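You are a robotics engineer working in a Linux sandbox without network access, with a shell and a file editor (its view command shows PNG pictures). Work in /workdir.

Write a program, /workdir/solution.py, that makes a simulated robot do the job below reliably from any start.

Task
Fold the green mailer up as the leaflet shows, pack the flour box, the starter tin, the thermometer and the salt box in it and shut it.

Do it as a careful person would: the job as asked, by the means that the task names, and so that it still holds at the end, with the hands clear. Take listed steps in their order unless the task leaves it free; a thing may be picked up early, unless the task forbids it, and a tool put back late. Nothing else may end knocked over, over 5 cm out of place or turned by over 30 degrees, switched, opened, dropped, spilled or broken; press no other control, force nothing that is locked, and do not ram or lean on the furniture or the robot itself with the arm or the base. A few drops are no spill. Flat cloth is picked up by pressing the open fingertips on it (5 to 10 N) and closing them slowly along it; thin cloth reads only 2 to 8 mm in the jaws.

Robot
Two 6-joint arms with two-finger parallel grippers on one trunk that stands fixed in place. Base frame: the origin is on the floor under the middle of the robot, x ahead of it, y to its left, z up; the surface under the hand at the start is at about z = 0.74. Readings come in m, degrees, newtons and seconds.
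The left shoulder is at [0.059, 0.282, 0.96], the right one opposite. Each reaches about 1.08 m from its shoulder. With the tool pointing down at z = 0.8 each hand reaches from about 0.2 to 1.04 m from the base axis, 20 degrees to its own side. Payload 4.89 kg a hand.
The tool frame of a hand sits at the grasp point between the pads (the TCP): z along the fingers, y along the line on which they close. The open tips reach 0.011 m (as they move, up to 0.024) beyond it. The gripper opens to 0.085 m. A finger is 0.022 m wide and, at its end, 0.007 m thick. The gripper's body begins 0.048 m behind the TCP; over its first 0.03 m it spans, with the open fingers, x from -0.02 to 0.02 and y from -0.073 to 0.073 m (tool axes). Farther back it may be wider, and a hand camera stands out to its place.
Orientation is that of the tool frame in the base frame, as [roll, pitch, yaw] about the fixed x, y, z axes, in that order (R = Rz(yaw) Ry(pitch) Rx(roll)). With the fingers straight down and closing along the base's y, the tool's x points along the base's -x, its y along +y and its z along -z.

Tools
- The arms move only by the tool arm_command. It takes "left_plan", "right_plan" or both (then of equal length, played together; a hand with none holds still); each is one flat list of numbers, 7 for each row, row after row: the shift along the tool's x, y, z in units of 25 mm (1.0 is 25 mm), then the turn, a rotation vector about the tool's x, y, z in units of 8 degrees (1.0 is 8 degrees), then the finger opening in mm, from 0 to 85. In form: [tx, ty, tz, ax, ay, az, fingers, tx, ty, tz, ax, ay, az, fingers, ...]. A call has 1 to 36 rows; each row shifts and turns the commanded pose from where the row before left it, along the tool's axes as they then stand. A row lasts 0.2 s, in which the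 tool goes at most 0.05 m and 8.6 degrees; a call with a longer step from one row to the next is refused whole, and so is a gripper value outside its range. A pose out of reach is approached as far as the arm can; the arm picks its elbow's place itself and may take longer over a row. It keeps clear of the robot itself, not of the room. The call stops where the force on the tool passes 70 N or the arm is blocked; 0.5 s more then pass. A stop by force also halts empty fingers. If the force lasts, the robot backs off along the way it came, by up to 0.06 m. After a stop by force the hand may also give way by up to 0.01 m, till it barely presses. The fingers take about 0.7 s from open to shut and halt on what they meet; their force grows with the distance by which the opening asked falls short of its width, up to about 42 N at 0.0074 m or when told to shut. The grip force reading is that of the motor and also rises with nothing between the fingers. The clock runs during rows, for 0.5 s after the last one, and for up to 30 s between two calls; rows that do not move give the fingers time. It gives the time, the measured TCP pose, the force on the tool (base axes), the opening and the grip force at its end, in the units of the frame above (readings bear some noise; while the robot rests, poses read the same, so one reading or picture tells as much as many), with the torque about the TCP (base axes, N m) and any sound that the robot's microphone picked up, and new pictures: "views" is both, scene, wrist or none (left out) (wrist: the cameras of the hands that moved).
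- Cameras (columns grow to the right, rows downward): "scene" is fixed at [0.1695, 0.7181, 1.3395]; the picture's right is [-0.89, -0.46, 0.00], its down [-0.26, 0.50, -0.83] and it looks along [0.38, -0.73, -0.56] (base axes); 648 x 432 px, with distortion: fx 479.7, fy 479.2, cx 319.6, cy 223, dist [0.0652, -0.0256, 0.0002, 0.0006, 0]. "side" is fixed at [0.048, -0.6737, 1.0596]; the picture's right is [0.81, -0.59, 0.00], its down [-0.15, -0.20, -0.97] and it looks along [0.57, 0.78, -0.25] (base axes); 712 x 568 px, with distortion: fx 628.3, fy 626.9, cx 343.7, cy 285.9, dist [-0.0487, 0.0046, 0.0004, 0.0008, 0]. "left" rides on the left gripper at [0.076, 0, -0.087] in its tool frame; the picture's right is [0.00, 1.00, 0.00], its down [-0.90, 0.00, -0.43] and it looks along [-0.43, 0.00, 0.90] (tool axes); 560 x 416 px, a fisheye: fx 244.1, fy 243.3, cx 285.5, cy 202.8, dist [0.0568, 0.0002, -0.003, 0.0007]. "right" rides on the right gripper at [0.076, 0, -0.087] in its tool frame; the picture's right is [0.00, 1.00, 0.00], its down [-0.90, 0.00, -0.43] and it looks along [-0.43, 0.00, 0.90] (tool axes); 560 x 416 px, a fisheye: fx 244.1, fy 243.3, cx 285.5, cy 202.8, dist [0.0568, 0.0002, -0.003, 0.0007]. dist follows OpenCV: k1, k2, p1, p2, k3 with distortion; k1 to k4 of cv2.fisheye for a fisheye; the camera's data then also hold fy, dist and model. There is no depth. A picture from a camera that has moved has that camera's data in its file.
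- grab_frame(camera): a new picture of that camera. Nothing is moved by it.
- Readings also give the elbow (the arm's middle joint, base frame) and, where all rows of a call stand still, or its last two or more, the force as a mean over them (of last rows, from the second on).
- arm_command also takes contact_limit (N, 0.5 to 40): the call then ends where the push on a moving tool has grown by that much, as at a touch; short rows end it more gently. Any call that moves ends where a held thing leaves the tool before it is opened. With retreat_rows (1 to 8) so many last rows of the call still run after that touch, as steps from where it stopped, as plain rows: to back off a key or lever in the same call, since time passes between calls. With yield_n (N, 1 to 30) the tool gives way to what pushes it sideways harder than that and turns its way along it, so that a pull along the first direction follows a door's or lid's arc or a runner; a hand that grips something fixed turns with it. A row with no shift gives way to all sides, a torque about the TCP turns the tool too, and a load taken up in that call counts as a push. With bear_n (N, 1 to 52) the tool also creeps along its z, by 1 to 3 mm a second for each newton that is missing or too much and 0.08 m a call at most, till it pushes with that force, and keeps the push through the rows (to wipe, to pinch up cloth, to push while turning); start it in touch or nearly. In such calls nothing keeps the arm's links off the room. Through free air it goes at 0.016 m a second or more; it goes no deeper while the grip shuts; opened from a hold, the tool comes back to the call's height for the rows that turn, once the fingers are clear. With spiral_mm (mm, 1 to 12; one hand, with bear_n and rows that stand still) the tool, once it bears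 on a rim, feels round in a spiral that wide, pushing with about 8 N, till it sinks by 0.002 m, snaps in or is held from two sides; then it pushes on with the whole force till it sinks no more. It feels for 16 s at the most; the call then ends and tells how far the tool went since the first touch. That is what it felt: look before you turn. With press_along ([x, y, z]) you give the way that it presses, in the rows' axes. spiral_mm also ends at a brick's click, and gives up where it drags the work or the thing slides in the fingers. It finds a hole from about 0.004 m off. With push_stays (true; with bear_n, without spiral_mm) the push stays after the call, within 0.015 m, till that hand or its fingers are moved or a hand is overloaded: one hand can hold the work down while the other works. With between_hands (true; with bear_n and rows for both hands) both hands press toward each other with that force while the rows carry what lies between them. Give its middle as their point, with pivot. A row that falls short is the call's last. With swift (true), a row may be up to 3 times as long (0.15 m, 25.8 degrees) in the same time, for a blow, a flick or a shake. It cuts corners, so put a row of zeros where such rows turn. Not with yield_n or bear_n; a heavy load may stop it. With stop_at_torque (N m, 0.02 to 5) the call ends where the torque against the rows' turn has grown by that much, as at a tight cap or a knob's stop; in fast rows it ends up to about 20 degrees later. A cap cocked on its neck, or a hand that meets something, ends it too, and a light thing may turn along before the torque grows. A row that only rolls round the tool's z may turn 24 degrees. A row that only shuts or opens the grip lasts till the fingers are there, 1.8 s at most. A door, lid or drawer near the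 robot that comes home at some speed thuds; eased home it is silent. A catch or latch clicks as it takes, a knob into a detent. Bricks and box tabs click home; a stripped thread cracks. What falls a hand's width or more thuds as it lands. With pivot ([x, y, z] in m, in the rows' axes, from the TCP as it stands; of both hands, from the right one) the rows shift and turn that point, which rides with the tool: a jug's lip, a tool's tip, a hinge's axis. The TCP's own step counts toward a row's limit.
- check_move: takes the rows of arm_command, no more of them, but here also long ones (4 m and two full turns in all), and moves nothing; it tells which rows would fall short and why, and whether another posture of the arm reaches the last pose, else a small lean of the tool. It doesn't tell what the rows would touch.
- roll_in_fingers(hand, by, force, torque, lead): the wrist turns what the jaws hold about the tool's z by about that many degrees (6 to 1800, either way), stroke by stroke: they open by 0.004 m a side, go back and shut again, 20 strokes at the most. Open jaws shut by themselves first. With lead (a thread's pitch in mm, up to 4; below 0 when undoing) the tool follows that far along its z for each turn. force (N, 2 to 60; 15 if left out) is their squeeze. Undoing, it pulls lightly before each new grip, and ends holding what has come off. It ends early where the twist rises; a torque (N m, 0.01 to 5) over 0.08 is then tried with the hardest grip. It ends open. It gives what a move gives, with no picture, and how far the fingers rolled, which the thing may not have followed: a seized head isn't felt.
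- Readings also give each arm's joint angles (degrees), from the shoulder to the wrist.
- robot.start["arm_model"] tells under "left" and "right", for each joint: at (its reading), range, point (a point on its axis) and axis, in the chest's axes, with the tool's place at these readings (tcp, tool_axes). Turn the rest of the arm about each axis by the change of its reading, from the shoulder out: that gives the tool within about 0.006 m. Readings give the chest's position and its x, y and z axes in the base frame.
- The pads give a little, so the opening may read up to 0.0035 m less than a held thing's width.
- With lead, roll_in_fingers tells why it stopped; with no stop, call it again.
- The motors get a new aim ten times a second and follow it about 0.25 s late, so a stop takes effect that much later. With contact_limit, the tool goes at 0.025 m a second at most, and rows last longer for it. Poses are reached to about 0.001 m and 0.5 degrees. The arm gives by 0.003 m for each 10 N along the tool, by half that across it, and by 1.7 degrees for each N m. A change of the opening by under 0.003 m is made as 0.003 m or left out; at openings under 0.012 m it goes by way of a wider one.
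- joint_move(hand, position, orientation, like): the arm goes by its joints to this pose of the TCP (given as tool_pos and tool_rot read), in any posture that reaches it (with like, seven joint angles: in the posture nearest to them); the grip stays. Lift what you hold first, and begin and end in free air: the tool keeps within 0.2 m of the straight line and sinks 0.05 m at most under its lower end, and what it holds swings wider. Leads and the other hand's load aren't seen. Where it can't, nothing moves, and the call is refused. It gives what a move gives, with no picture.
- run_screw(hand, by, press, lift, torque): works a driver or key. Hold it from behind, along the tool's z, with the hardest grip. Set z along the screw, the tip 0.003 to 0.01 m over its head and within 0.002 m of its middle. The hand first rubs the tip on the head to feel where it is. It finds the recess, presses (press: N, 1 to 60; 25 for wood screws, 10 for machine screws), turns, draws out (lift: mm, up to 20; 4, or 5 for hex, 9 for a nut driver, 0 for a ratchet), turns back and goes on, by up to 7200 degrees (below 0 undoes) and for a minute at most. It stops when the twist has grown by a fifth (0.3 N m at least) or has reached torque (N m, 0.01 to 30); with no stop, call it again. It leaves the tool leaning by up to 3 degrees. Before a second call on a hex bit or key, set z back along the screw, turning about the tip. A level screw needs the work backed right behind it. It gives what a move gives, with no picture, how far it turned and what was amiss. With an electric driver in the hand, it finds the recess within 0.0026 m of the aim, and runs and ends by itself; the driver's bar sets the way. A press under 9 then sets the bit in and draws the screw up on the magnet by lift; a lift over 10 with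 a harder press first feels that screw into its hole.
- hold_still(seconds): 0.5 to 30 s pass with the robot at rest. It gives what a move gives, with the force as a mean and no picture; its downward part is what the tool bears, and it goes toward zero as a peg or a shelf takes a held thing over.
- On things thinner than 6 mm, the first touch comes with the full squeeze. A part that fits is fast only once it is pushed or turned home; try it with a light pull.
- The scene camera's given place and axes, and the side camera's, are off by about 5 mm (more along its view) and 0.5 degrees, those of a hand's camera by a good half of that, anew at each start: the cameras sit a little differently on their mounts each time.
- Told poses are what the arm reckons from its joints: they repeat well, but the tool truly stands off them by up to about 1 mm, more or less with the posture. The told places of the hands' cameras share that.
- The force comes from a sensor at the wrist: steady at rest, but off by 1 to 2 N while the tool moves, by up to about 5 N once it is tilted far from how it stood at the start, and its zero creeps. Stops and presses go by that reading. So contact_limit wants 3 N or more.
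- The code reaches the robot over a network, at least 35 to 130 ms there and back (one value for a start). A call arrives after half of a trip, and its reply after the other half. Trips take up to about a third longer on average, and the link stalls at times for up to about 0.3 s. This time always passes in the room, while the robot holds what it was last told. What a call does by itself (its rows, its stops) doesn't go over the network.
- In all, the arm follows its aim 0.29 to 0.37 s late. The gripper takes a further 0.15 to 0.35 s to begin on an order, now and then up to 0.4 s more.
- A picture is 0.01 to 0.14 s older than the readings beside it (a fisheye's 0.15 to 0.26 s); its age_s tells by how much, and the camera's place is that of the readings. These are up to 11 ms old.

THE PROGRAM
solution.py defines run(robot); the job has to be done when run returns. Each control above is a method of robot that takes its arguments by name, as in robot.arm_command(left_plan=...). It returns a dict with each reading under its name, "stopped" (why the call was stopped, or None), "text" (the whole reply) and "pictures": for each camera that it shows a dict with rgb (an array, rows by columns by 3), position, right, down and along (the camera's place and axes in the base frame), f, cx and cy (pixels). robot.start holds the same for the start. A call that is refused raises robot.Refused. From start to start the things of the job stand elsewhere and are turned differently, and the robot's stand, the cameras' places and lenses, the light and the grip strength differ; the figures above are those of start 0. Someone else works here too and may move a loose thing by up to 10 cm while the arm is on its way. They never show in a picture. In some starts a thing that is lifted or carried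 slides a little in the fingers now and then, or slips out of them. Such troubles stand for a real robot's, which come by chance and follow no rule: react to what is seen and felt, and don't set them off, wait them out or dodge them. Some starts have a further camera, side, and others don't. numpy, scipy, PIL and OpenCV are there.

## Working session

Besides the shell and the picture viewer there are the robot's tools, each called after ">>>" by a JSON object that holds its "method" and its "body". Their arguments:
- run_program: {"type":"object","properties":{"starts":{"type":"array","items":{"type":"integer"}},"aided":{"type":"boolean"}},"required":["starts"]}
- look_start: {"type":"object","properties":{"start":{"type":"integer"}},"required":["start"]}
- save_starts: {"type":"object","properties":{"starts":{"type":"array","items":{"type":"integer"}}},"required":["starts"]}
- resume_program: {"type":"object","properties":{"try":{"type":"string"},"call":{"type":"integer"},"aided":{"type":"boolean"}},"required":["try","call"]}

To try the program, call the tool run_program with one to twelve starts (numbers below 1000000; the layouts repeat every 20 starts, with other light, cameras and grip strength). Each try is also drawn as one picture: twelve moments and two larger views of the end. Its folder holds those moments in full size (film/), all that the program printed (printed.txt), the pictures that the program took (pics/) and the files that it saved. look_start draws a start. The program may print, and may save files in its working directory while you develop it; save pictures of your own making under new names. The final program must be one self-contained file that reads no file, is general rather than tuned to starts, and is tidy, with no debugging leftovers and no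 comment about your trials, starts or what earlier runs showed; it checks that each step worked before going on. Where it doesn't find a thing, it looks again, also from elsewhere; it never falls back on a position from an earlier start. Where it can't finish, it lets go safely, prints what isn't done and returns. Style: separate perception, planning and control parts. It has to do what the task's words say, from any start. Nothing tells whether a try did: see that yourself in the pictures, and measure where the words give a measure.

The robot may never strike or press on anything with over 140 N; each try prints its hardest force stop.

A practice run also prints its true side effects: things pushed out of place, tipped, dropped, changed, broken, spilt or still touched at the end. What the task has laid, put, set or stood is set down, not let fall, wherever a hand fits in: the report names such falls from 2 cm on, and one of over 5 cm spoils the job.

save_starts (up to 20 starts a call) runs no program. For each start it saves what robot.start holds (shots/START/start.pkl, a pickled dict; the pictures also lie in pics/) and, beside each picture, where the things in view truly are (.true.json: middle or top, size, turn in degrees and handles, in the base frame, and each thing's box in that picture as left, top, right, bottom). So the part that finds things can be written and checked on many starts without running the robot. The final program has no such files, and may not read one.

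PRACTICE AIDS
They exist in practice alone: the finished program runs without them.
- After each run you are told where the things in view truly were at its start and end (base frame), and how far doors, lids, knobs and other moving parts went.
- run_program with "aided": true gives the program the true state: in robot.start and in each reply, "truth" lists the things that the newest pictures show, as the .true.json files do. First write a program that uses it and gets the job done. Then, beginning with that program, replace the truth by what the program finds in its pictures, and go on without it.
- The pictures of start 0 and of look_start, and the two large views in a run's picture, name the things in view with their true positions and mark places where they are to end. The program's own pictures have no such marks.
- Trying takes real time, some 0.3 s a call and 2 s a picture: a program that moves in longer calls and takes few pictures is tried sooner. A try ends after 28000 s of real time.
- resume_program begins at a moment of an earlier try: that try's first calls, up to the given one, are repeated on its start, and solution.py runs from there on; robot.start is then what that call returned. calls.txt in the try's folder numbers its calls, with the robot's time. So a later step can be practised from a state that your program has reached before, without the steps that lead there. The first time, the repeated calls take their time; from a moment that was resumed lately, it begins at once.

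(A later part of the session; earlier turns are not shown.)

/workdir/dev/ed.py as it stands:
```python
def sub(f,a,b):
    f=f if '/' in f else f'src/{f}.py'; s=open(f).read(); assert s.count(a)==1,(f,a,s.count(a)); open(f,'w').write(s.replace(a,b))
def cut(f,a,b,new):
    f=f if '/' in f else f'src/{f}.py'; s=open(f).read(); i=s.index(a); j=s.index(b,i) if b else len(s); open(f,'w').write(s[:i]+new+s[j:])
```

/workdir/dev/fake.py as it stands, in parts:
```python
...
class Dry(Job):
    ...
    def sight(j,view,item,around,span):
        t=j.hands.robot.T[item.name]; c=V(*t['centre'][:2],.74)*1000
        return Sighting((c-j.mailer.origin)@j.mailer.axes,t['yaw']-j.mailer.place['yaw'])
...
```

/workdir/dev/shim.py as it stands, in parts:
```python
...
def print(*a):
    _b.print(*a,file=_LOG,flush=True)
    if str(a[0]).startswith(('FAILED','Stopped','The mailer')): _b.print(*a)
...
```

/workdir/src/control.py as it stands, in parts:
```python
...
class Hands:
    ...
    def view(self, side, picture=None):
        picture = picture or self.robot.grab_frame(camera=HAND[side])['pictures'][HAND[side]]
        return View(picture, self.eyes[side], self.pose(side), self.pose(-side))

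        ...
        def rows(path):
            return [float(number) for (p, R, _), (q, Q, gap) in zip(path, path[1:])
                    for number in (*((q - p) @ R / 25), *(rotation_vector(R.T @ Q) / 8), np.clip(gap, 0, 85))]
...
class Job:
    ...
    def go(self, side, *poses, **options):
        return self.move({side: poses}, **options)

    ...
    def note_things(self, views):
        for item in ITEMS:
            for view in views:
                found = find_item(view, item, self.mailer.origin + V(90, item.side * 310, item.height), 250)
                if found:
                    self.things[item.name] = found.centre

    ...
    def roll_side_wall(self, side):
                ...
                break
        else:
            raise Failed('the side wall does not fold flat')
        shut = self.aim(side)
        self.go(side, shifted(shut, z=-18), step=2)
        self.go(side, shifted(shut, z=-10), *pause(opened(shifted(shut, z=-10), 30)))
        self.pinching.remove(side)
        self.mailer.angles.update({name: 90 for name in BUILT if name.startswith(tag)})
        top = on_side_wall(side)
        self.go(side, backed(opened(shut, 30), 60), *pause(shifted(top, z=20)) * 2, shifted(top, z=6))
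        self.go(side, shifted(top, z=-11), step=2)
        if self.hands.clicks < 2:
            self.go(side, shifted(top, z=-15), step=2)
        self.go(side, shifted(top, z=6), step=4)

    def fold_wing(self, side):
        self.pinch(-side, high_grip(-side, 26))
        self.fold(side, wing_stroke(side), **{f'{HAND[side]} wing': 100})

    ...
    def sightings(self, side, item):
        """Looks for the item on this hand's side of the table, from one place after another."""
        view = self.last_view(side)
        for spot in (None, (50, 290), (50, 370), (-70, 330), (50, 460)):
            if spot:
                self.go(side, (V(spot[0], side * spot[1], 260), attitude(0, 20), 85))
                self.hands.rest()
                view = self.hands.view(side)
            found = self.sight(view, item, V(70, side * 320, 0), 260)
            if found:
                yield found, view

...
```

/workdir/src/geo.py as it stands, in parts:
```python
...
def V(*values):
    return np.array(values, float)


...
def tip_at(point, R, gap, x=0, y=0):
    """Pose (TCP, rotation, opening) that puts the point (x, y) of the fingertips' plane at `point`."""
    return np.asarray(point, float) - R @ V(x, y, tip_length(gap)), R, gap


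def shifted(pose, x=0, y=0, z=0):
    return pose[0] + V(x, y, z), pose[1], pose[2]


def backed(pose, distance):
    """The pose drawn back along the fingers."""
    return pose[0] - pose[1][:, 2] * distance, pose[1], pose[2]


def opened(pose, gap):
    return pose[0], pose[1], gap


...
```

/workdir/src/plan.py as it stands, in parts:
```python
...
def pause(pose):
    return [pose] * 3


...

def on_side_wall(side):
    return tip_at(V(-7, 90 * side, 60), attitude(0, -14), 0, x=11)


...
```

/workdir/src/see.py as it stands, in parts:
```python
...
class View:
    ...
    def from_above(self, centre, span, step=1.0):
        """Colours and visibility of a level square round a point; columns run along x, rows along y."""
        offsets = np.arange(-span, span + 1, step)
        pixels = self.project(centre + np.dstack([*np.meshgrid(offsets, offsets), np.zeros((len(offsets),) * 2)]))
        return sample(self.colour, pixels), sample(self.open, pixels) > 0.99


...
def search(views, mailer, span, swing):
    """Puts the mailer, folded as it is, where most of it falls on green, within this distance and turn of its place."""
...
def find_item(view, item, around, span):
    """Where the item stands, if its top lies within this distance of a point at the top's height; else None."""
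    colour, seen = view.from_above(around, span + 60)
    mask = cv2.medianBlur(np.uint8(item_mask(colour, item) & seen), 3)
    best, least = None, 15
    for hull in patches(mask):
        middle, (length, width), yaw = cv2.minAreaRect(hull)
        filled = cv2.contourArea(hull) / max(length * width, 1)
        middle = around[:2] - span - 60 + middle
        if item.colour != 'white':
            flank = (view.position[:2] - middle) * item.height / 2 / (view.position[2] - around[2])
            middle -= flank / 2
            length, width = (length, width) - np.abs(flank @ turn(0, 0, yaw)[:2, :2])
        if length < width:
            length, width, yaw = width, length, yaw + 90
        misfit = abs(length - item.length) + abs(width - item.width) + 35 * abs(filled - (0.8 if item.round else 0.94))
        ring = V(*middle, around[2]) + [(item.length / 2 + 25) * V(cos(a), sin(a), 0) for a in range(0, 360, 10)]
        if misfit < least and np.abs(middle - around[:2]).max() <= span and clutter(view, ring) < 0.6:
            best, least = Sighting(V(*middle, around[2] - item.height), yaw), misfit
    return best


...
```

>>> {"method": "run_program", "body": {"starts": [25,32,13,28,1,3], "aided": true}}

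```text
start 25: the program ran to its end; ended at 738 s after 369 calls; force stops 0; side effects: none; picture: runs/043_start25/film.png
truly, at the start (base frame, m): green mailer middle [0.472, -0.103, 0.741], turned -120.0 degrees; flour box middle [0.605, 0.179, 0.748], turned -83.0 degrees; green mailer inside top [0.475, -0.105, 0.743], turned -120.0 degrees; starter tin middle [0.5, 0.181, 0.749], turned -81.0 degrees; thermometer middle [0.547, -0.456, 0.748], turned 9.0 degrees; salt box middle [0.404, -0.379, 0.748], turned -89.0 degrees; green mailer left inner wall middle [0.566, 0.058, 0.741], turned to 0.0 degrees (shut 90.0, open 0.0); green mailer right back ear middle [0.485, -0.242, 0.741], turned to 0.0 degrees (shut 90.0, open 0.0); green mailer right lid wing middle [0.562, -0.275, 0.741], turned to 0.0 degrees (shut 90.0, open 0.0); green mailer left wall top middle [0.55, 0.031, 0.741], turned to 0.0 degrees (shut 90.0, open 0.0); green mailer left outer wall middle [0.534, 0.003, 0.741], turned to -0.0 degrees (shut 90.0, open 0.0); green mailer right inner wall middle [0.378, -0.264, 0.741], turned to 0.0 degrees (shut 90.0, open 0.0); green mailer right wall top middle [0.394, -0.236, 0.741], turned to 0.0 degrees (shut 90.0, open 0.0); green mailer left back ear middle [0.6, -0.046, 0.741], turned to 0.0 degrees (shut 90.0, open 0.0); green mailer right outer wall middle [0.41, -0.209, 0.741], turned to -0.0 degrees (shut 90.0, open 0.0); green mailer left front ear middle [0.459, 0.036, 0.741], turned to -0.0 degrees (shut 90.0, open 0.0)
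truly, at the end (base frame, m): green mailer middle [0.566, -0.084, 0.741], turned -94.0 degrees; flour box middle [0.568, -0.051, 0.751], turned -4.0 degrees; green mailer inside top [0.57, -0.084, 0.743], turned -94.0 degrees; starter tin middle [0.569, -0.048, 0.769], turned -83.0 degrees; thermometer middle [0.563, -0.117, 0.751], turned -4.0 degrees; salt box middle [0.561, -0.116, 0.768], turned -3.0 degrees; green mailer right wall top middle [0.559, -0.174, 0.8], turned to 87.5 degrees (shut 90.0, open 0.0); green mailer left wall top middle [0.572, 0.006, 0.8], turned to 86.8 degrees (shut 90.0, open 0.0); green mailer right outer wall middle [0.559, -0.177, 0.771], turned to 89.5 degrees (shut 90.0, open 0.0); green mailer left outer wall middle [0.572, 0.009, 0.771], turned to 89.5 degrees (shut 90.0, open 0.0); green mailer right back ear middle [0.589, -0.176, 0.769], turned to 89.5 degrees (shut 90.0, open 0.0); green mailer right lid wing middle [0.561, -0.162, 0.777], turned to 100.1 degrees (shut 90.0, open 0.0); green mailer right inner wall middle [0.559, -0.17, 0.771], turned to 91.8 degrees (shut 90.0, open 0.0); green mailer left back ear middle [0.602, 0.004, 0.769], turned to 89.5 degrees (shut 90.0, open 0.0); green mailer left lid wing middle [0.572, -0.007, 0.777], turned to 102.0 degrees (shut 90.0, open 0.0); green mailer left inner wall middle [0.572, 0.002, 0.771], turned to 92.5 degrees (shut 90.0, open 0.0)
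truly, parts that move: green mailer left inner wall turns from 90 (shut) to 0 (open) degrees: 0 at the start, 0 to 109.9 on the way, 92.5 at the end; green mailer right back ear turns from 90 (shut) to 0 (open) degrees: 0 at the start, -76.3 to 149.1 on the way, 89.5 at the end; green mailer right lid wing turns from 90 (shut) to 0 (open) degrees: 0 at the start, 0 to 167 on the way, 100.1 at the end; green mailer left wall top turns from 90 (shut) to 0 (open) degrees: 0 at the start, -0.9 to 98.4 on the way, 86.8 at the end; green mailer left outer wall turns from 90 (shut) to 0 (open) degrees: -0 at the start, -0 to 90.4 on the way, 89.5 at the end; green mailer right inner wall turns from 90 (shut) to 0 (open) degrees: 0 at the start, 0 to 110.2 on the way, 91.8 at the end; green mailer right wall top turns from 90 (shut) to 0 (open) degrees: 0 at the start, 0 to 98.4 on the way, 87.5 at the end; green mailer left back ear turns from 90 (shut) to 0 (open) degrees: 0 at the start, -76.3 to 152.4 on the way, 89.5 at the end
FAILED [217] pack: something is in the way
The mailer is folded, packed and shut.

start 32: the program ran to its end; ended at 822 s after 387 calls; force stops 0; side effects: none; picture: runs/043_start32/film.png
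truly, at the start (base frame, m): green mailer middle [0.458, 0.007, 0.741], turned -94.0 degrees; flour box middle [0.681, 0.211, 0.748], turned -172.0 degrees; green mailer inside top [0.462, 0.007, 0.743], turned -94.0 degrees; starter tin middle [0.499, 0.291, 0.749], turned 22.0 degrees; thermometer middle [0.448, -0.337, 0.748], turned -156.0 degrees; salt box middle [0.708, -0.146, 0.748], turned -160.0 degrees; green mailer left inner wall middle [0.472, 0.193, 0.741], turned to 0.0 degrees (shut 90.0, open 0.0); green mailer left wall top middle [0.469, 0.161, 0.741], turned to 0.0 degrees (shut 90.0, open 0.0); green mailer left back ear middle [0.548, 0.114, 0.741], turned to 0.0 degrees (shut 90.0, open 0.0); post cap middle [0.417, 0.454, 0.746], turned -90.0 degrees; green mailer left outer wall middle [0.467, 0.129, 0.741], turned to -0.0 degrees (shut 90.0, open 0.0); warmer lid middle [0.687, 0.48, 0.755], turned -90.0 degrees; green mailer left lid wing middle [0.63, 0.098, 0.741], turned to 0.0 degrees (shut 90.0, open 0.0); top frame middle [0.542, 0.535, 0.744], turned -90.0 degrees; post cap middle [0.417, 0.506, 0.746], turned -90.0 degrees; letter o block middle [0.572, -0.465, 0.753], turned -170.0 degrees
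truly, at the end (base frame, m): green mailer middle [0.583, 0.03, 0.741], turned -88.0 degrees; flour box middle [0.582, 0.064, 0.751], turned -178.0 degrees; green mailer inside top [0.587, 0.03, 0.743], turned -88.0 degrees; starter tin middle [0.583, 0.067, 0.769], turned 23.0 degrees; thermometer middle [0.583, -0.001, 0.751], turned -178.0 degrees; salt box middle [0.584, -0.001, 0.768], turned -178.0 degrees; green mailer left wall top middle [0.58, 0.12, 0.8], turned to 86.2 degrees (shut 90.0, open 0.0); green mailer right wall top middle [0.586, -0.06, 0.8], turned to 85.8 degrees (shut 90.0, open 0.0); green mailer left outer wall middle [0.58, 0.124, 0.771], turned to 89.5 degrees (shut 90.0, open 0.0); green mailer right outer wall middle [0.586, -0.063, 0.771], turned to 89.5 degrees (shut 90.0, open 0.0); green mailer left back ear middle [0.61, 0.121, 0.769], turned to 89.5 degrees (shut 90.0, open 0.0); green mailer right lid wing middle [0.587, -0.048, 0.777], turned to 98.8 degrees (shut 90.0, open 0.0); green mailer left lid wing middle [0.581, 0.108, 0.777], turned to 102.3 degrees (shut 90.0, open 0.0); green mailer right back ear middle [0.616, -0.059, 0.769], turned to 89.5 degrees (shut 90.0, open 0.0); green mailer left inner wall middle [0.58, 0.117, 0.771], turned to 93.1 degrees (shut 90.0, open 0.0); green mailer right inner wall middle [0.585, -0.056, 0.772], turned to 93.5 degrees (shut 90.0, open 0.0)
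truly, parts that move: green mailer left inner wall turns from 90 (shut) to 0 (open) degrees: 0 at the start, 0 to 111.7 on the way, 93.1 at the end; green mailer left wall top turns from 90 (shut) to 0 (open) degrees: 0 at the start, -0.9 to 98.5 on the way, 86.2 at the end; green mailer left back ear turns from 90 (shut) to 0 (open) degrees: 0 at the start, -74.7 to 154.1 on the way, 89.5 at the end; green mailer left outer wall turns from 90 (shut) to 0 (open) degrees: -0 at the start, -0 to 90.4 on the way, 89.5 at the end; green mailer left lid wing turns from 90 (shut) to 0 (open) degrees: 0 at the start, 0 to 170.8 on the way, 102.3 at the end; green mailer right inner wall turns from 90 (shut) to 0 (open) degrees: 0 at the start, 0 to 110.5 on the way, 93.5 at the end; green mailer right wall top turns from 90 (shut) to 0 (open) degrees: 0 at the start, 0 to 98.8 on the way, 85.8 at the end; green mailer right outer wall turns from 90 (shut) to 0 (open) degrees: -0 at the start, -0 to 90.4 on the way, 89.5 at the end
FAILED [102] slide_into_reach: the mailer has been moved
The mailer is folded, packed and shut.

start 13: the program ran to its end; ended at 606 s after 350 calls; force stops 0; side effects: none; picture: runs/043_start13/film.png
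truly, at the start (base frame, m): green mailer middle [0.477, 0.023, 0.741], turned -91.0 degrees; flour box middle [0.673, 0.245, 0.748], turned -170.0 degrees; green mailer inside top [0.481, 0.022, 0.743], turned -91.0 degrees; starter tin middle [0.379, 0.282, 0.749], turned 147.0 degrees; thermometer middle [0.525, -0.288, 0.748], turned 8.0 degrees; salt box middle [0.377, -0.371, 0.748], turned 166.0 degrees; green mailer right inner wall middle [0.474, -0.164, 0.741], turned to 0.0 degrees (shut 90.0, open 0.0); green mailer right wall top middle [0.474, -0.132, 0.741], turned to 0.0 degrees (shut 90.0, open 0.0); letter o block middle [0.522, -0.465, 0.753], turned -170.0 degrees; green mailer right back ear middle [0.557, -0.092, 0.741], turned to 0.0 degrees (shut 90.0, open 0.0); green mailer right outer wall middle [0.475, -0.1, 0.741], turned to -0.0 degrees (shut 90.0, open 0.0); green mailer right lid wing middle [0.64, -0.083, 0.741], turned to 0.0 degrees (shut 90.0, open 0.0); letter h block middle [0.452, -0.475, 0.753], turned -87.0 degrees; warmer lid middle [0.637, 0.48, 0.755], turned -90.0 degrees; green mailer left lid wing middle [0.643, 0.123, 0.741], turned to 0.0 degrees (shut 90.0, open 0.0); green mailer right front ear middle [0.393, -0.09, 0.741], turned to -0.0 degrees (shut 90.0, open 0.0)
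truly, at the end (base frame, m): green mailer middle [0.585, -0.016, 0.741], turned -90.0 degrees; flour box middle [0.586, 0.017, 0.751], turned 180.0 degrees; green mailer inside top [0.589, -0.016, 0.743], turned -90.0 degrees; starter tin middle [0.379, 0.282, 0.749], turned 147.0 degrees; thermometer middle [0.525, -0.288, 0.748], turned 8.0 degrees; salt box middle [0.377, -0.371, 0.748], turned 166.0 degrees; green mailer right lid wing middle [0.638, -0.119, 0.853], turned to 1.1 degrees (shut 90.0, open 0.0); green mailer left lid wing middle [0.639, 0.087, 0.853], turned to 0.0 degrees (shut 90.0, open 0.0); green mailer tuck flap middle [0.638, -0.016, 0.93], turned to 1.1 degrees (shut 90.0, open 0.0); green mailer right wall top middle [0.585, -0.106, 0.8], turned to 87.9 degrees (shut 90.0, open 0.0); green mailer left wall top middle [0.586, 0.074, 0.8], turned to 83.2 degrees (shut 90.0, open 0.0); green mailer right outer wall middle [0.585, -0.11, 0.771], turned to 89.5 degrees (shut 90.0, open 0.0); green mailer right back ear middle [0.615, -0.106, 0.769], turned to 89.5 degrees (shut 90.0, open 0.0); green mailer left outer wall middle [0.586, 0.077, 0.771], turned to 89.5 degrees (shut 90.0, open 0.0); green mailer left back ear middle [0.616, 0.074, 0.769], turned to 89.5 degrees (shut 90.0, open 0.0); green mailer right inner wall middle [0.585, -0.103, 0.771], turned to 91.3 degrees (shut 90.0, open 0.0)
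truly, parts that move: green mailer right inner wall turns from 90 (shut) to 0 (open) degrees: 0 at the start, 0 to 110.3 on the way, 91.3 at the end; green mailer right wall top turns from 90 (shut) to 0 (open) degrees: 0 at the start, 0 to 98.6 on the way, 87.9 at the end; green mailer right back ear turns from 90 (shut) to 0 (open) degrees: 0 at the start, -75.2 to 150.5 on the way, 89.5 at the end; green mailer right outer wall turns from 90 (shut) to 0 (open) degrees: -0 at the start, -0 to 90 on the way, 89.5 at the end; green mailer right lid wing turns from 90 (shut) to 0 (open) degrees: 0 at the start, 0 to 5.7 on the way, 1.1 at the end; green mailer left lid wing turns from 90 (shut) to 0 (open) degrees: 0 at the start, 0 to 0.1 on the way, 0 at the end; green mailer right front ear turns from 90 (shut) to 0 (open) degrees: -0 at the start, -68.7 to 150.4 on the way, 89.5 at the end; green mailer left inner wall turns from 90 (shut) to 0 (open) degrees: 0 at the start, 0 to 109.2 on the way, 96.1 at the end
FAILED [260] pack: the starter tin is not to be seen
FAILED [288] pack: the starter tin is not to be seen
FAILED [316] pack: the starter tin is not to be seen
FAILED [344] pack: the starter tin is not to be seen
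Stopped: could not pack the starter tin (the starter tin is not to be seen). Not done: pack it, shut it.

start 28: the program ran to its end; ended at 748 s after 352 calls; force stops 0; side effects: none; picture: runs/043_start28/film.png
truly, at the start (base frame, m): green mailer middle [0.596, 0.07, 0.741], turned -94.0 degrees; flour box middle [0.644, 0.379, 0.748], turned 33.0 degrees; green mailer inside top [0.6, 0.069, 0.743], turned -94.0 degrees; starter tin middle [0.761, 0.351, 0.749], turned -107.0 degrees; thermometer middle [0.61, -0.239, 0.748], turned -54.0 degrees; salt box middle [0.779, -0.243, 0.748], turned -149.0 degrees; green mailer left front ear middle [0.523, 0.189, 0.741], turned to -0.0 degrees (shut 90.0, open 0.0); green mailer left wall top middle [0.607, 0.224, 0.741], turned to 0.0 degrees (shut 90.0, open 0.0); green mailer left inner wall middle [0.609, 0.256, 0.741], turned to 0.0 degrees (shut 90.0, open 0.0); green mailer left outer wall middle [0.605, 0.192, 0.741], turned to -0.0 degrees (shut 90.0, open 0.0); letter o block middle [0.672, -0.415, 0.753], turned -170.0 degrees; green mailer front wall middle [0.514, 0.075, 0.741], turned to 0.0 degrees (shut 90.0, open 0.0); green mailer right inner wall middle [0.583, -0.116, 0.741], turned to 0.0 degrees (shut 90.0, open 0.0); green mailer left back ear middle [0.685, 0.177, 0.741], turned to 0.0 degrees (shut 90.0, open 0.0); letter h block middle [0.602, -0.425, 0.753], turned -87.0 degrees; green mailer right wall top middle [0.585, -0.085, 0.741], turned to 0.0 degrees (shut 90.0, open 0.0)
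truly, at the end (base frame, m): green mailer middle [0.598, 0.07, 0.741], turned -96.0 degrees; flour box middle [0.601, 0.104, 0.751], turned -6.0 degrees; green mailer inside top [0.602, 0.069, 0.743], turned -96.0 degrees; starter tin middle [0.602, 0.107, 0.769], turned -107.0 degrees; thermometer middle [0.597, 0.039, 0.751], turned -96.0 degrees; salt box middle [0.596, 0.039, 0.768], turned 174.0 degrees; green mailer right wall top middle [0.588, -0.02, 0.8], turned to 86.0 degrees (shut 90.0, open 0.0); green mailer left wall top middle [0.607, 0.159, 0.8], turned to 82.1 degrees (shut 90.0, open 0.0); green mailer right outer wall middle [0.588, -0.023, 0.771], turned to 89.5 degrees (shut 90.0, open 0.0); green mailer right back ear middle [0.618, -0.023, 0.769], turned to 89.5 degrees (shut 90.0, open 0.0); green mailer right lid wing middle [0.591, -0.008, 0.777], turned to 101.8 degrees (shut 90.0, open 0.0); green mailer left outer wall middle [0.608, 0.163, 0.771], turned to 89.6 degrees (shut 90.0, open 0.0); green mailer right inner wall middle [0.588, -0.016, 0.771], turned to 93.3 degrees (shut 90.0, open 0.0); green mailer left back ear middle [0.637, 0.156, 0.769], turned to 89.5 degrees (shut 90.0, open 0.0); green mailer left lid wing middle [0.608, 0.147, 0.777], turned to 100.3 degrees (shut 90.0, open 0.0); green mailer left inner wall middle [0.607, 0.155, 0.772], turned to 97.1 degrees (shut 90.0, open 0.0)
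truly, parts that move: green mailer left front ear turns from 90 (shut) to 0 (open) degrees: -0 at the start, -66 to 146.7 on the way, 89.5 at the end; green mailer left wall top turns from 90 (shut) to 0 (open) degrees: 0 at the start, -0.9 to 98.1 on the way, 82.1 at the end; green mailer left inner wall turns from 90 (shut) to 0 (open) degrees: 0 at the start, 0 to 110.3 on the way, 97.1 at the end; green mailer left outer wall turns from 90 (shut) to 0 (open) degrees: -0 at the start, -0.1 to 90.3 on the way, 89.6 at the end; green mailer front wall turns from 90 (shut) to 0 (open) degrees: 0 at the start, 0 to 158.8 on the way, 89.3 at the end; green mailer right inner wall turns from 90 (shut) to 0 (open) degrees: 0 at the start, 0 to 110.4 on the way, 93.3 at the end; green mailer left back ear turns from 90 (shut) to 0 (open) degrees: 0 at the start, -74.3 to 149.2 on the way, 89.5 at the end; green mailer right wall top turns from 90 (shut) to 0 (open) degrees: 0 at the start, 0 to 98.3 on the way, 86 at the end
The mailer is folded, packed and shut.

start 1: the program ran to its end; ended at 742 s after 354 calls; force stops 0; side effects: none; picture: runs/043_start1/film.png
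truly, at the start (base frame, m): green mailer middle [0.541, -0.031, 0.741], turned -55.0 degrees; flour box middle [0.617, 0.242, 0.748], turned 71.0 degrees; green mailer inside top [0.544, -0.029, 0.743], turned -55.0 degrees; starter tin middle [0.411, 0.227, 0.749], turned 147.0 degrees; thermometer middle [0.613, -0.281, 0.748], turned -43.0 degrees; salt box middle [0.431, -0.244, 0.748], turned 23.0 degrees; green mailer right inner wall middle [0.648, -0.184, 0.741], turned to 0.0 degrees (shut 90.0, open 0.0); green mailer right wall top middle [0.629, -0.158, 0.741], turned to 0.0 degrees (shut 90.0, open 0.0); letter o block middle [0.572, -0.415, 0.753], turned -170.0 degrees; green mailer right front ear middle [0.539, -0.171, 0.741], turned to -0.0 degrees (shut 90.0, open 0.0); green mailer right outer wall middle [0.611, -0.132, 0.741], turned to -0.0 degrees (shut 90.0, open 0.0); letter h block middle [0.502, -0.425, 0.753], turned -87.0 degrees; green mailer left lid wing middle [0.617, 0.148, 0.741], turned to 0.0 degrees (shut 90.0, open 0.0); green mailer left back ear middle [0.542, 0.109, 0.741], turned to 0.0 degrees (shut 90.0, open 0.0); green mailer right back ear middle [0.673, -0.078, 0.741], turned to 0.0 degrees (shut 90.0, open 0.0); green mailer left inner wall middle [0.434, 0.122, 0.741], turned to 0.0 degrees (shut 90.0, open 0.0)
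truly, at the end (base frame, m): green mailer middle [0.539, 0.005, 0.741], turned -88.0 degrees; flour box middle [0.539, 0.039, 0.751], turned -178.0 degrees; green mailer inside top [0.543, 0.005, 0.743], turned -88.0 degrees; starter tin middle [0.536, 0.043, 0.769], turned 145.0 degrees; thermometer middle [0.542, -0.026, 0.751], turned -88.0 degrees; salt box middle [0.542, -0.026, 0.768], turned 2.0 degrees; green mailer right wall top middle [0.543, -0.085, 0.8], turned to 87.0 degrees (shut 90.0, open 0.0); green mailer left wall top middle [0.536, 0.095, 0.8], turned to 84.8 degrees (shut 90.0, open 0.0); green mailer right outer wall middle [0.543, -0.089, 0.771], turned to 89.5 degrees (shut 90.0, open 0.0); green mailer left outer wall middle [0.536, 0.098, 0.771], turned to 89.5 degrees (shut 90.0, open 0.0); green mailer right back ear middle [0.574, -0.084, 0.769], turned to 89.5 degrees (shut 90.0, open 0.0); green mailer right lid wing middle [0.544, -0.073, 0.778], turned to 102.2 degrees (shut 90.0, open 0.0); green mailer left back ear middle [0.566, 0.096, 0.769], turned to 89.5 degrees (shut 90.0, open 0.0); green mailer left lid wing middle [0.538, 0.083, 0.778], turned to 100.2 degrees (shut 90.0, open 0.0); green mailer right inner wall middle [0.543, -0.082, 0.771], turned to 92.3 degrees (shut 90.0, open 0.0); green mailer left inner wall middle [0.536, 0.091, 0.772], turned to 94.4 degrees (shut 90.0, open 0.0)
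truly, parts that move: green mailer right inner wall turns from 90 (shut) to 0 (open) degrees: 0 at the start, 0 to 109.6 on the way, 92.3 at the end; green mailer right wall top turns from 90 (shut) to 0 (open) degrees: 0 at the start, -0.9 to 99.4 on the way, 87 at the end; green mailer right front ear turns from 90 (shut) to 0 (open) degrees: -0 at the start, -68.7 to 149.5 on the way, 89.5 at the end; green mailer right outer wall turns from 90 (shut) to 0 (open) degrees: -0 at the start, -0.1 to 90.4 on the way, 89.5 at the end; green mailer left lid wing turns from 90 (shut) to 0 (open) degrees: 0 at the start, 0 to 167.3 on the way, 100.2 at the end; green mailer left back ear turns from 90 (shut) to 0 (open) degrees: 0 at the start, -75.1 to 146.1 on the way, 89.5 at the end; green mailer right back ear turns from 90 (shut) to 0 (open) degrees: 0 at the start, -75.1 to 154.6 on the way, 89.5 at the end; green mailer left inner wall turns from 90 (shut) to 0 (open) degrees: 0 at the start, 0 to 110.6 on the way, 94.4 at the end
The mailer is folded, packed and shut.

start 3: the program ran to its end; ended at 764 s after 354 calls; force stops 0; side effects: none; picture: runs/043_start3/film.png
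truly, at the start (base frame, m): green mailer middle [0.565, 0.069, 0.741], turned -104.0 degrees; flour box middle [0.829, 0.209, 0.748], turned -154.0 degrees; green mailer inside top [0.569, 0.068, 0.743], turned -104.0 degrees; starter tin middle [0.522, 0.322, 0.749], turned -66.0 degrees; thermometer middle [0.686, -0.211, 0.748], turned -141.0 degrees; salt box middle [0.548, -0.249, 0.748], turned -168.0 degrees; letter o block middle [0.672, -0.415, 0.753], turned -170.0 degrees; green mailer left inner wall middle [0.61, 0.251, 0.741], turned to 0.0 degrees (shut 90.0, open 0.0); green mailer right lid wing middle [0.701, -0.07, 0.741], turned to 0.0 degrees (shut 90.0, open 0.0); green mailer left wall top middle [0.602, 0.22, 0.741], turned to 0.0 degrees (shut 90.0, open 0.0); green mailer right back ear middle [0.617, -0.061, 0.741], turned to 0.0 degrees (shut 90.0, open 0.0); letter h block middle [0.602, -0.425, 0.753], turned -87.0 degrees; post cap middle [0.517, 0.504, 0.746], turned -90.0 degrees; green mailer right inner wall middle [0.521, -0.112, 0.741], turned to 0.0 degrees (shut 90.0, open 0.0); green mailer left outer wall middle [0.595, 0.188, 0.741], turned to -0.0 degrees (shut 90.0, open 0.0); letter s block middle [0.537, -0.42, 0.753], turned -82.0 degrees
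truly, at the end (base frame, m): green mailer middle [0.601, 0.01, 0.741], turned -95.0 degrees; flour box middle [0.602, 0.045, 0.751], turned 175.0 degrees; green mailer inside top [0.605, 0.01, 0.743], turned -95.0 degrees; starter tin middle [0.602, 0.049, 0.769], turned -68.0 degrees; thermometer middle [0.599, -0.021, 0.751], turned 175.0 degrees; salt box middle [0.598, -0.021, 0.768], turned 175.0 degrees; green mailer left wall top middle [0.609, 0.1, 0.8], turned to 82.5 degrees (shut 90.0, open 0.0); green mailer right wall top middle [0.593, -0.08, 0.8], turned to 85.0 degrees (shut 90.0, open 0.0); green mailer right outer wall middle [0.593, -0.083, 0.771], turned to 89.5 degrees (shut 90.0, open 0.0); green mailer left outer wall middle [0.609, 0.104, 0.771], turned to 89.6 degrees (shut 90.0, open 0.0); green mailer left back ear middle [0.639, 0.098, 0.769], turned to 89.5 degrees (shut 90.0, open 0.0); green mailer right back ear middle [0.624, -0.082, 0.769], turned to 89.5 degrees (shut 90.0, open 0.0); green mailer left lid wing middle [0.609, 0.088, 0.777], turned to 101.0 degrees (shut 90.0, open 0.0); green mailer right lid wing middle [0.596, -0.067, 0.777], turned to 101.5 degrees (shut 90.0, open 0.0); green mailer left inner wall middle [0.608, 0.096, 0.772], turned to 96.7 degrees (shut 90.0, open 0.0); green mailer right inner wall middle [0.594, -0.076, 0.772], turned to 94.3 degrees (shut 90.0, open 0.0)
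truly, parts that move: green mailer left inner wall turns from 90 (shut) to 0 (open) degrees: 0 at the start, 0 to 109.2 on the way, 96.7 at the end; green mailer right lid wing turns from 90 (shut) to 0 (open) degrees: 0 at the start, 0 to 169.6 on the way, 101.5 at the end; green mailer left wall top turns from 90 (shut) to 0 (open) degrees: 0 at the start, -0.8 to 98.2 on the way, 82.5 at the end; green mailer right back ear turns from 90 (shut) to 0 (open) degrees: 0 at the start, -73.8 to 148.2 on the way, 89.5 at the end; green mailer right inner wall turns from 90 (shut) to 0 (open) degrees: 0 at the start, 0 to 110.4 on the way, 94.3 at the end; green mailer left outer wall turns from 90 (shut) to 0 (open) degrees: -0 at the start, -0.1 to 89.9 on the way, 89.6 at the end; green mailer right wall top turns from 90 (shut) to 0 (open) degrees: 0 at the start, 0 to 98.2 on the way, 85 at the end; green mailer right outer wall turns from 90 (shut) to 0 (open) degrees: -0 at the start, -0 to 89.9 on the way, 89.5 at the end
The mailer is folded, packed and shut.
```

```bash
cd /workdir; ./sm 043
```

```text
start1 OK qmin 0.73 err [-1.6, 2.0, -0.5] clicks 4 B37/37 B99 F97/95 B93/92 lt90/85 rt90/87 lw106/100 rw108/102 L90/91
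start13 NOT DONE qmin 0.62 err [0.9, 0.6, -0.5] clicks 4 B39/38 B99 F97/96 B93/92 rt90/88 lt90/83
  FAILED [260] pack: the starter tin is not to be seen
  again [264] pack starter tin after:  F=91 B=90 lfe=90 lbe=90/90 lo=90/90 lt=90/83 li=90 rfe=90 rbe=90/90 ro=90/90 rt=90/88 ri=90/91
  FAILED [288] pack: the starter tin is not to be seen
  again [292] pack starter tin after:  F=91 B=90 lfe=90 lbe=90/90 lo=90/90 lt=90/83 li=90 rfe=90 rbe=90/90 ro=90/90 rt=90/88 ri=90/91
  FAILED [316] pack: the starter tin is not to be seen
  again [320] pack starter tin after:  F=91 B=90 lfe=90 lbe=90/90 lo=90/90 lt=90/83 li=90 rfe=90 rbe=90/90 ro=90/90 rt=90/88 ri=90/91
  FAILED [344] pack: the starter tin is not to be seen
  Stopped: could not pack the starter tin (the starter tin is not to be seen). Not done: pack it, shut it.
start25 OK qmin 0.68 err [-1.1, -0.9, 0.4] clicks 4 B39/39 B99 F96/96 B93/92 rt90/88 lt90/87 rw106/100 lw105/102 L90/92
  FAILED [217] pack: something is in the way
  again [222] pack flour box after:  F=93 B=90 lfe=90/90 lbe=90/90 lo=90/90 lt=90/87 li=90/92 rfe=90 rbe=90/90 ro=90/90 rt=90/88 ri=90
start28 OK qmin 0.57 err [-1.4, 1.6, -0.8] clicks 4 B39/38 B99 F95/95 B93/92 rt90/86 lt90/82 rw107/102 lw105/100 L90/92
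start3 OK qmin 0.65 err [-1.2, 2.8, -0.6] clicks 4 B39/39 B99 F95/95 B93/92 rt90/85 lt90/82 rw108/102 lw105/101 L90/91
start32 OK qmin 0.6 err [4.0, -2.8, 0.8] clicks 4 B40/39 B99 F96/96 B93/92 rt90/86 lt90/86 rw104/99 lw105/102 L90/92
  FAILED [102] slide_into_reach: the mailer has been moved
  again [108] slide_into_reach after:  F=89/90 B=97/96 lfe=-38/-39 lbe=-38/-42 rfe=-38/-39 rbe=-38/-42
```

```bash
cd /workdir && ./lg 043_start13 | grep -m7 "sight starter" | cut -c1-110; ./lg 043_start25 | grep -A7 -m1 "pack flour" | cut -c1-110; ./lg 043_start32 | grep LOOK | cut -c1-80 | sed -n '7,10p;19,22p'; python3 - <<'E'
import glob,re
for d in sorted(glob.glob('runs/043*')):
    L=[l.strip() for l in open(d+'/log.txt') if 'STATE' not in l]
    for i,l in enumerate(L):
        if l.startswith('DO') and 'roll_side' in l:
            j=next(k for k in range(i,len(L)) if L[k].startswith('LOOK')); h='l' if l.endswith(' 1') else 'r'
            c=next(k for k in range(i,j) if 'click' in L[k]); rows=[x for x in L[c+1:j] if re.match(r'\[\d+\] '+h,x)]
            print(d[9:],h,re.search(h+r't=\S+',L[j])[0],rows[0][8:60],'|',rows[3][8:60])
E
python3 dev/sheet.py 043_start13 3 440 'left#15,16,17,18,19,20'
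```

```text
   sight starter tin span 260: None true (array([-208.1,  297. ,    9.4]), 147, 0)
   sight starter tin span 260: None true (array([-208.1,  297. ,    9.4]), 147, 0)
   sight starter tin span 260: None true (array([-208.1,  297. ,    9.4]), 147, 0)
   sight starter tin span 260: None true (array([-208.1,  297. ,    9.4]), 147, 0)
   sight starter tin span 260: None true (array([-208.1,  297. ,    9.4]), 147, 0)
   sight starter tin span 260: None true (array([-208.1,  297. ,    9.4]), 147, 0)
   sight starter tin span 260: None true (array([-208.1,  297. ,    9.4]), 147, 0)
DO [207] pack flour box
   sight flour box span 260: (array([ 20. , 265.4]), 101) true (array([ 21.8, 264.7,   8.7]), -79, 0)
   sight flour box span 25: (array([ 20.3, 265.6]), 101) true (array([ 21.8, 264.7,   8.7]), -79, 0)
   sight flour box span 8: (array([ 20.5, 265.7]), 101) true (array([ 21.8, 264.7,   8.7]), -79, 0)
FAILED [217] pack: something is in the way
LOOK [222] t466 q [0.79] at 564.8 -83.1 -3.9 err [-0.2 -0.1] 0.2 | F=93 B=90 lfe=90/90 lbe=90/90 lo=90/90 lt=9
DO [222] pack flour box
   sight flour box span 260: None true (array([ 74.3, 262.8,   8.7]), -79, 0)
LOOK [97] t221 q [0.6] at 466.9 7.7 -3.5 err [4.  0.1] 0.5 | F=96/96 B=99 lfe=-3
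LOOK [108] t242 q [0.73] at 468.7 7.1 -3.3 err [ 1.8 -0.6] 0.4 | F=89/90 B=97/96
LOOK [120] t268 q [0.7] at 575.3 28.2 -0.4 err [ 1.4 -0.1] 0.4 | F=89/90 B=96/95
LOOK [138] t316 q [0.82] at 577.3 28.4 0.1 err [1.1 0. ] 0.3 | F=90/90 B=83/82 l
LOOK [351] t704 q [0.64] at 582.0 31.6 1.6 err [-0. -0.] -0.2 | F=94/90 B=90/89 
LOOK [365] t754 q [0.67] at 579.3 30.0 1.3 err [-0.8 -1.4] 0.1 | F=94/90 B=90/89
LOOK [387] t821 q [0.77] at 584.4 27.2 2.1 err [ 1.2 -2.8] 0.2 | F=90/89 B=90 L=
start1 l lt=90/85 [-2.8 88.9 86.3] F[-1.8 -0.8 22.4] g0.0 | [ 28.  216.  252.1] F[ 0.4 -0.7 -0.8] g20.0 r [  30.Traceback (most recent call last):
  File "<stdin>", line 8, in <module>
IndexError: list index out of range
```

View /workdir/tmp/a.png

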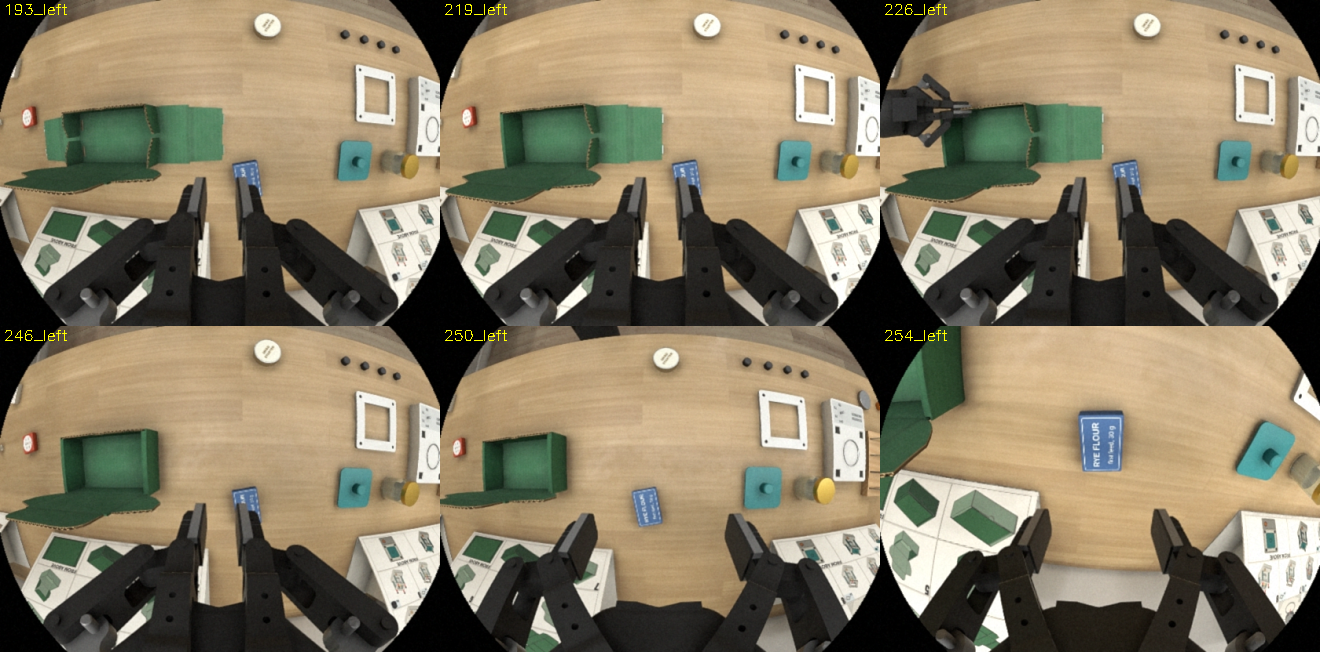

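```bash
cd /workdir && python3 - <<'E'
import glob,re
for d in sorted(glob.glob('runs/043*')):
    L=[l.strip() for l in open(d+'/log.txt') if 'STATE' not in l]
    for i,l in enumerate(L):
        if l.startswith('DO') and 'roll_side' in l:
            j=next(k for k in range(i,len(L)) if L[k].startswith('LOOK')); h='l' if l.endswith(' 1') else 'r'
            c=next(k for k in range(i,j) if 'click' in L[k]); rows=[x.split('] ',1)[1] for x in L[c-4:j] if re.match(r'\[\d+\] '+h,x) and len(x)<70]
            print(d[9:],re.search(h+r't=\S+',L[j])[0],*[re.sub(r' +',' ',r[2:]) for r in (rows[0],rows[3],rows[4])],sep=' | ')
E
```

```text
start1 | lt=90/85 | [-12. 90.1 50.9] F[ 0.7 -4. -5.6] g9.6 | [-3. 89.8 92.9] F[ 0.7 -0.3 -0.1] g0.0 | [-2.8 88.9 86.3] F[-1.8 -0.8 22.4] g0.0
start1 | rt=90/87 | [ -9.3 -90.8 51.5] F[-0.4 -2.5 -6.2] g9.6 | [ -0.6 -90.6 93.6] F[-1.2 -0.7 0.6] g0.0 | [ -0.8 -89.6 86.2] F[-2.8 -0.4 22.5] g0.0
start13 | rt=90/88 | [-11.5 -90.4 51.1] F[-0.6 -0.3 -5.7] g9.2 | [ -3. -90.1 92.7] F[-0.8 -0. 0.8] g0.0 | [ -3.1 -89.8 86.6] F[-4.8 0.8 24.9] g0.0
start13 | lt=90/83 | [-10.8 90.1 52. ] F[ 0.9 -2.1 -5.8] g9.2 | [-1.9 90.4 93.5] F[0.3 0.2 0.5] g0.0 | [-2. 89.5 86.6] F[-1.3 0.3 22.3] g0.0
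start25 | rt=90/88 | [-10.9 -90.1 50.9] F[ 0.5 1.8 -4.3] g9.6 | [ -1.8 -90.1 92.5] F[ 1. -0.7 0. ] g0.0 | [ -2.1 -88.8 87. ] F[-1.8 0.2 27. ] g0.0
start25 | lt=90/87 | [-9.7 74.1 86.6] F[0.5 0.2 2.1] g42.4 | [-9.4 89.9 44.9] F[-5. 3.8 22.1] g9.6 | [-9.3 90.1 43. ] F[0.3 0.4 0.3] g30.4
start28 | rt=90/86 | [-12.3 -91.5 51.6] F[-0.3 1.7 -4.5] g9.6 | [ -3.5 -91. 92.8] F[0. 0.7 0.9] g0.0 | [ -3.2 -89.6 86.1] F[-3.7 -0.4 22.4] g0.0
start28 | lt=90/82 | [-11.3 90.3 51.8] F[ 0.9 -3.8 -4.9] g9.6 | [-2.4 90.2 93.5] F[0.4 0.2 0.4] g0.0 | [-2.4 89.7 86.3] F[-3.4 -1.6 22.1] g0.0
start3 | rt=90/85 | [-11.6 -90.1 51. ] F[ 0.5 1. -7.8] g9.2 | [ -2.8 -89.9 92.9] F[ 0.1 -0.1 -0.1] g0.0 | [ -3. -89.4 86.4] F[-3.1 0.4 20.7] g0.0
start3 | lt=90/82 | [-9.2 90.2 51.5] F[ 0.1 -3.9 -6.4] g9.2 | [ 0.5 90.8 93.3] F[0.3 0.4 0. ] g0.0 | [ 0.2 90.4 86.4] F[-2. -0.4 20.4] g0.0
start32 | rt=90/86 | [-10.4 -89.9 50.4] F[-1.2 2. 0.5] g9.3 | [ -1.8 -90.4 90.6] F[-0.8 -0.2 0.7] g0.0 | [ -1.9 -89.4 86.4] F[-2.8 -1. 25.7] g0.0
start32 | lt=90/86 | [-10.3 89.5 51.3] F[-0.4 1.4 -3.5] g9.3 | [-1.6 89.7 91.8] F[-0.5 1.6 -0.2] g0.0 | [-1.5 88.8 86.1] F[-2.8 1.5 23.8] g0.0
```

```bash
cd /workdir && python3 - <<'E'
exec(open('dev/ed.py').read())
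cut('control','''        top = on_side_wall(side)
''','    def fold_wing','''        self.go(side, backed(opened(shut, 30), 60), *pause(shifted(on_side_wall(side, -7), z=20)) * 2)
        for x in (-7, -28, 14):
            top = on_side_wall(side, x)
            self.go(side, shifted(top, z=6))
            self.go(side, shifted(top, z=-16), *pause(shifted(top, z=-16)), shifted(top, z=6), step=2)
            if self.hands.clicks >= 2:
                return

''')
sub('plan','''def on_side_wall(side):
    return tip_at(V(-7, 90 * side, 60)''','''def on_side_wall(side, x):
    return tip_at(V(x, 90 * side, 60)''')
sub('see','''    """Where the item stands, if its top lies within this distance of a point at the top's height; else None."""
    colour, seen = view.from_above(around, span + 60)
''','''    """Where the item stands, if its top lies within this (x, y) distance of a point at the top's height; else None."""
    half = np.max(span) + 60
    colour, seen = view.from_above(around, half)
''')
sub('see',"middle = around[:2] - span - 60 + middle","middle = around[:2] - half + middle")
sub('see',"np.abs(middle - around[:2]).max() <= span","np.all(np.abs(middle - around[:2]) <= span)")
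sub('control',"found = self.sight(view, item, V(70, side * 320, 0), 260)","found = self.sight(view, item, V(10, side * 340, 0), (340, 250))")
sub('control',"V(90, item.side * 310, item.height), 250)","V(40, item.side * 310, item.height), (310, 250))")
sub('control',"(None, (50, 290), (50, 370), (-70, 330), (50, 460))","(None, (50, 290), (50, 370), (-70, 330), (150, 330), (50, 460))")
E
grep -n "span 260" sm; sed -i "s/'span 260' not in l/'span (' not in l/" sm; cat dev/items.py | head -30; python3 - <<'E'
import cv2,numpy as np
im=cv2.imread('/workdir/runs/043_start13/film.png'); print(im.shape)
import glob
print(sorted(glob.glob('/workdir/tmp/*leaf*')), sorted(glob.glob('/workdir/runs/*'))[:8])
E
```

```text
21:        elif l.startswith('   sight') and 'None true' in l and 'span 260' not in l: out.append('  '+l.strip()[:120])
exec(open('dev/looks.py').read())
from collections import Counter
C=Counter()
def test(v,T,tag,span=450,around=None):
    for item in ITEMS:
        t=T.get(item.name)
        if t is None: continue
        c=V(*t['centre'][:2],0.740)*1000+UP*item.height
        f=find_item(v,item,V(620,0,740+item.height) if around is None else around,span)
        pts=c+np.array([(item.length/2+3)*V(cos(a),sin(a),0) for a in range(0,360,30)]); vis=sample(v.open,v.project(pts)[None]).min()>.99 and np.abs(c[:2]-(620,0)).max()<span
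        d=np.linalg.norm(c[:2]-v.position[:2])
        if f is not None and np.linalg.norm(f.centre[:2]-c[:2])>15: C['false']+=1; print('FALSE',tag,item.name,f.centre[:2],c[:2])
        elif f is None and vis and d<330: C['miss']+=1; print('miss',tag,item.name,round(d))
        elif f is not None: C['ok']+=1; ERR.setdefault(item.name,[]).append(((f.centre-c)[:2]@unit((c-v.position)[:2]),d/(v.position[2]-757)))
ERR={}
for n in range(20):
    s=lay.start(n); T=lay.truth(n); t=T['green mailer']; m=Mailer(t['centre'][0]*1000,t['centre'][1]*1000,(t['yaw']+180)%180-90)
    for h,o in (('left','right'),('right','left')):
        p=s['pictures'][h]; e=Eye(p); v=View(p,e,toolpose(p),toolpose(s['pictures'][o])); e.table_colour=table_colour(v,m); test(View(p,e,toolpose(p),toolpose(s['pictures'][o])),T,f'{n}{h}')
for name in sys.argv[1:]:
    r=Run(name); T=lay.truth(int(name.split('start')[1])%20)
    for n in list(r.looks)[2:13:2]:
        for v in r.views(n): test(v,T,f'{name} {n}')
print(C)
for k,e in ERR.items(): e=np.array(e); print(k,len(e),np.polyfit(e[:,1],e[:,0],1),e[:,0].std())
r=Run('039_start16'); T=lay.truth(16)
for n in r.pic:
    if 240<n<300 and n not in r.looks and n+1 not in r.looks:
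        v=r.view(n,70)
        for item in ITEMS:
(1000, 1280, 3)
[] ['/workdir/runs/002_start0', '/workdir/runs/003_start13', '/workdir/runs/004_start13', '/workdir/runs/005_start13', '/workdir/runs/006_start13', '/workdir/runs/007_start13', '/workdir/runs/008_start13', '/workdir/runs/009_start8']
```

```bash
cd /workdir && sed -i "/^r=Run('039_start16')/,\$d" dev/items.py && sed -i 's/\[2:13:2\]/[2:13:3]/' dev/items.py && python3 dev/items.py 041_start7 041_start8 041_start10 041_start18 043_start1/ 043_start13 043_start25 043_start28 043_start3/ 043_start32 2>&1 | tail -30; python3 - <<'E'
import cv2,numpy as np,glob
best=None
for n in (0,2,4,9):
    f=f'/workdir/shots/{n}/pics/'; print(n,sorted(x.split('/')[-1] for x in glob.glob(f+'*.png')))
E
```

```text
FALSE 8left salt box [650.24 376.68] [ 779. -243.]
FALSE 9right flour box [847.86 229.24] [861. 242.]
FALSE 17left salt box [ 797.83 -180.11] [ 799. -161.]
FALSE 19left salt box [757.48 286.59] [ 520. -199.]
FALSE 041_start7 127 salt box [ 673.13 -299.45] [ 708. -402.]
FALSE 041_start7 184 salt box [769.58 207.69] [ 708. -402.]
FALSE 041_start8 80 salt box [354.22 -31.24] [ 779. -243.]
FALSE 041_start8 118 salt box [362.5 -31.5] [ 779. -243.]
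FALSE 041_start8 176 salt box [643.88 379.35] [ 779. -243.]
FALSE 041_start8 176 starter tin [369.65 -34.47] [761. 351.]
FALSE 041_start8 176 salt box [368.08 -33.82] [ 779. -243.]
FALSE 041_start10 25 salt box [ 275.29 -223.23] [ 823. -267.]
FALSE 041_start10 128 salt box [ 683.2  -294.72] [ 823. -267.]
Traceback (most recent call last):
  File "/workdir/dev/items.py", line 21, in <module>
    r=Run(name); T=lay.truth(int(name.split('start')[1])%20)
  File "<string>", line 10, in __init__
NotADirectoryError: [Errno 20] Not a directory: 'runs/043_start1/log.txt/calls.txt'
0 ['000_left.png', '000_right.png', '000_scene.png', '000_side.png']
2 ['000_left.png', '000_right.png', '000_scene.png', '000_side.png']
4 ['000_left.png', '000_right.png', '000_scene.png', '000_side.png']
9 ['000_left.png', '000_right.png', '000_scene.png', '000_side.png']
```

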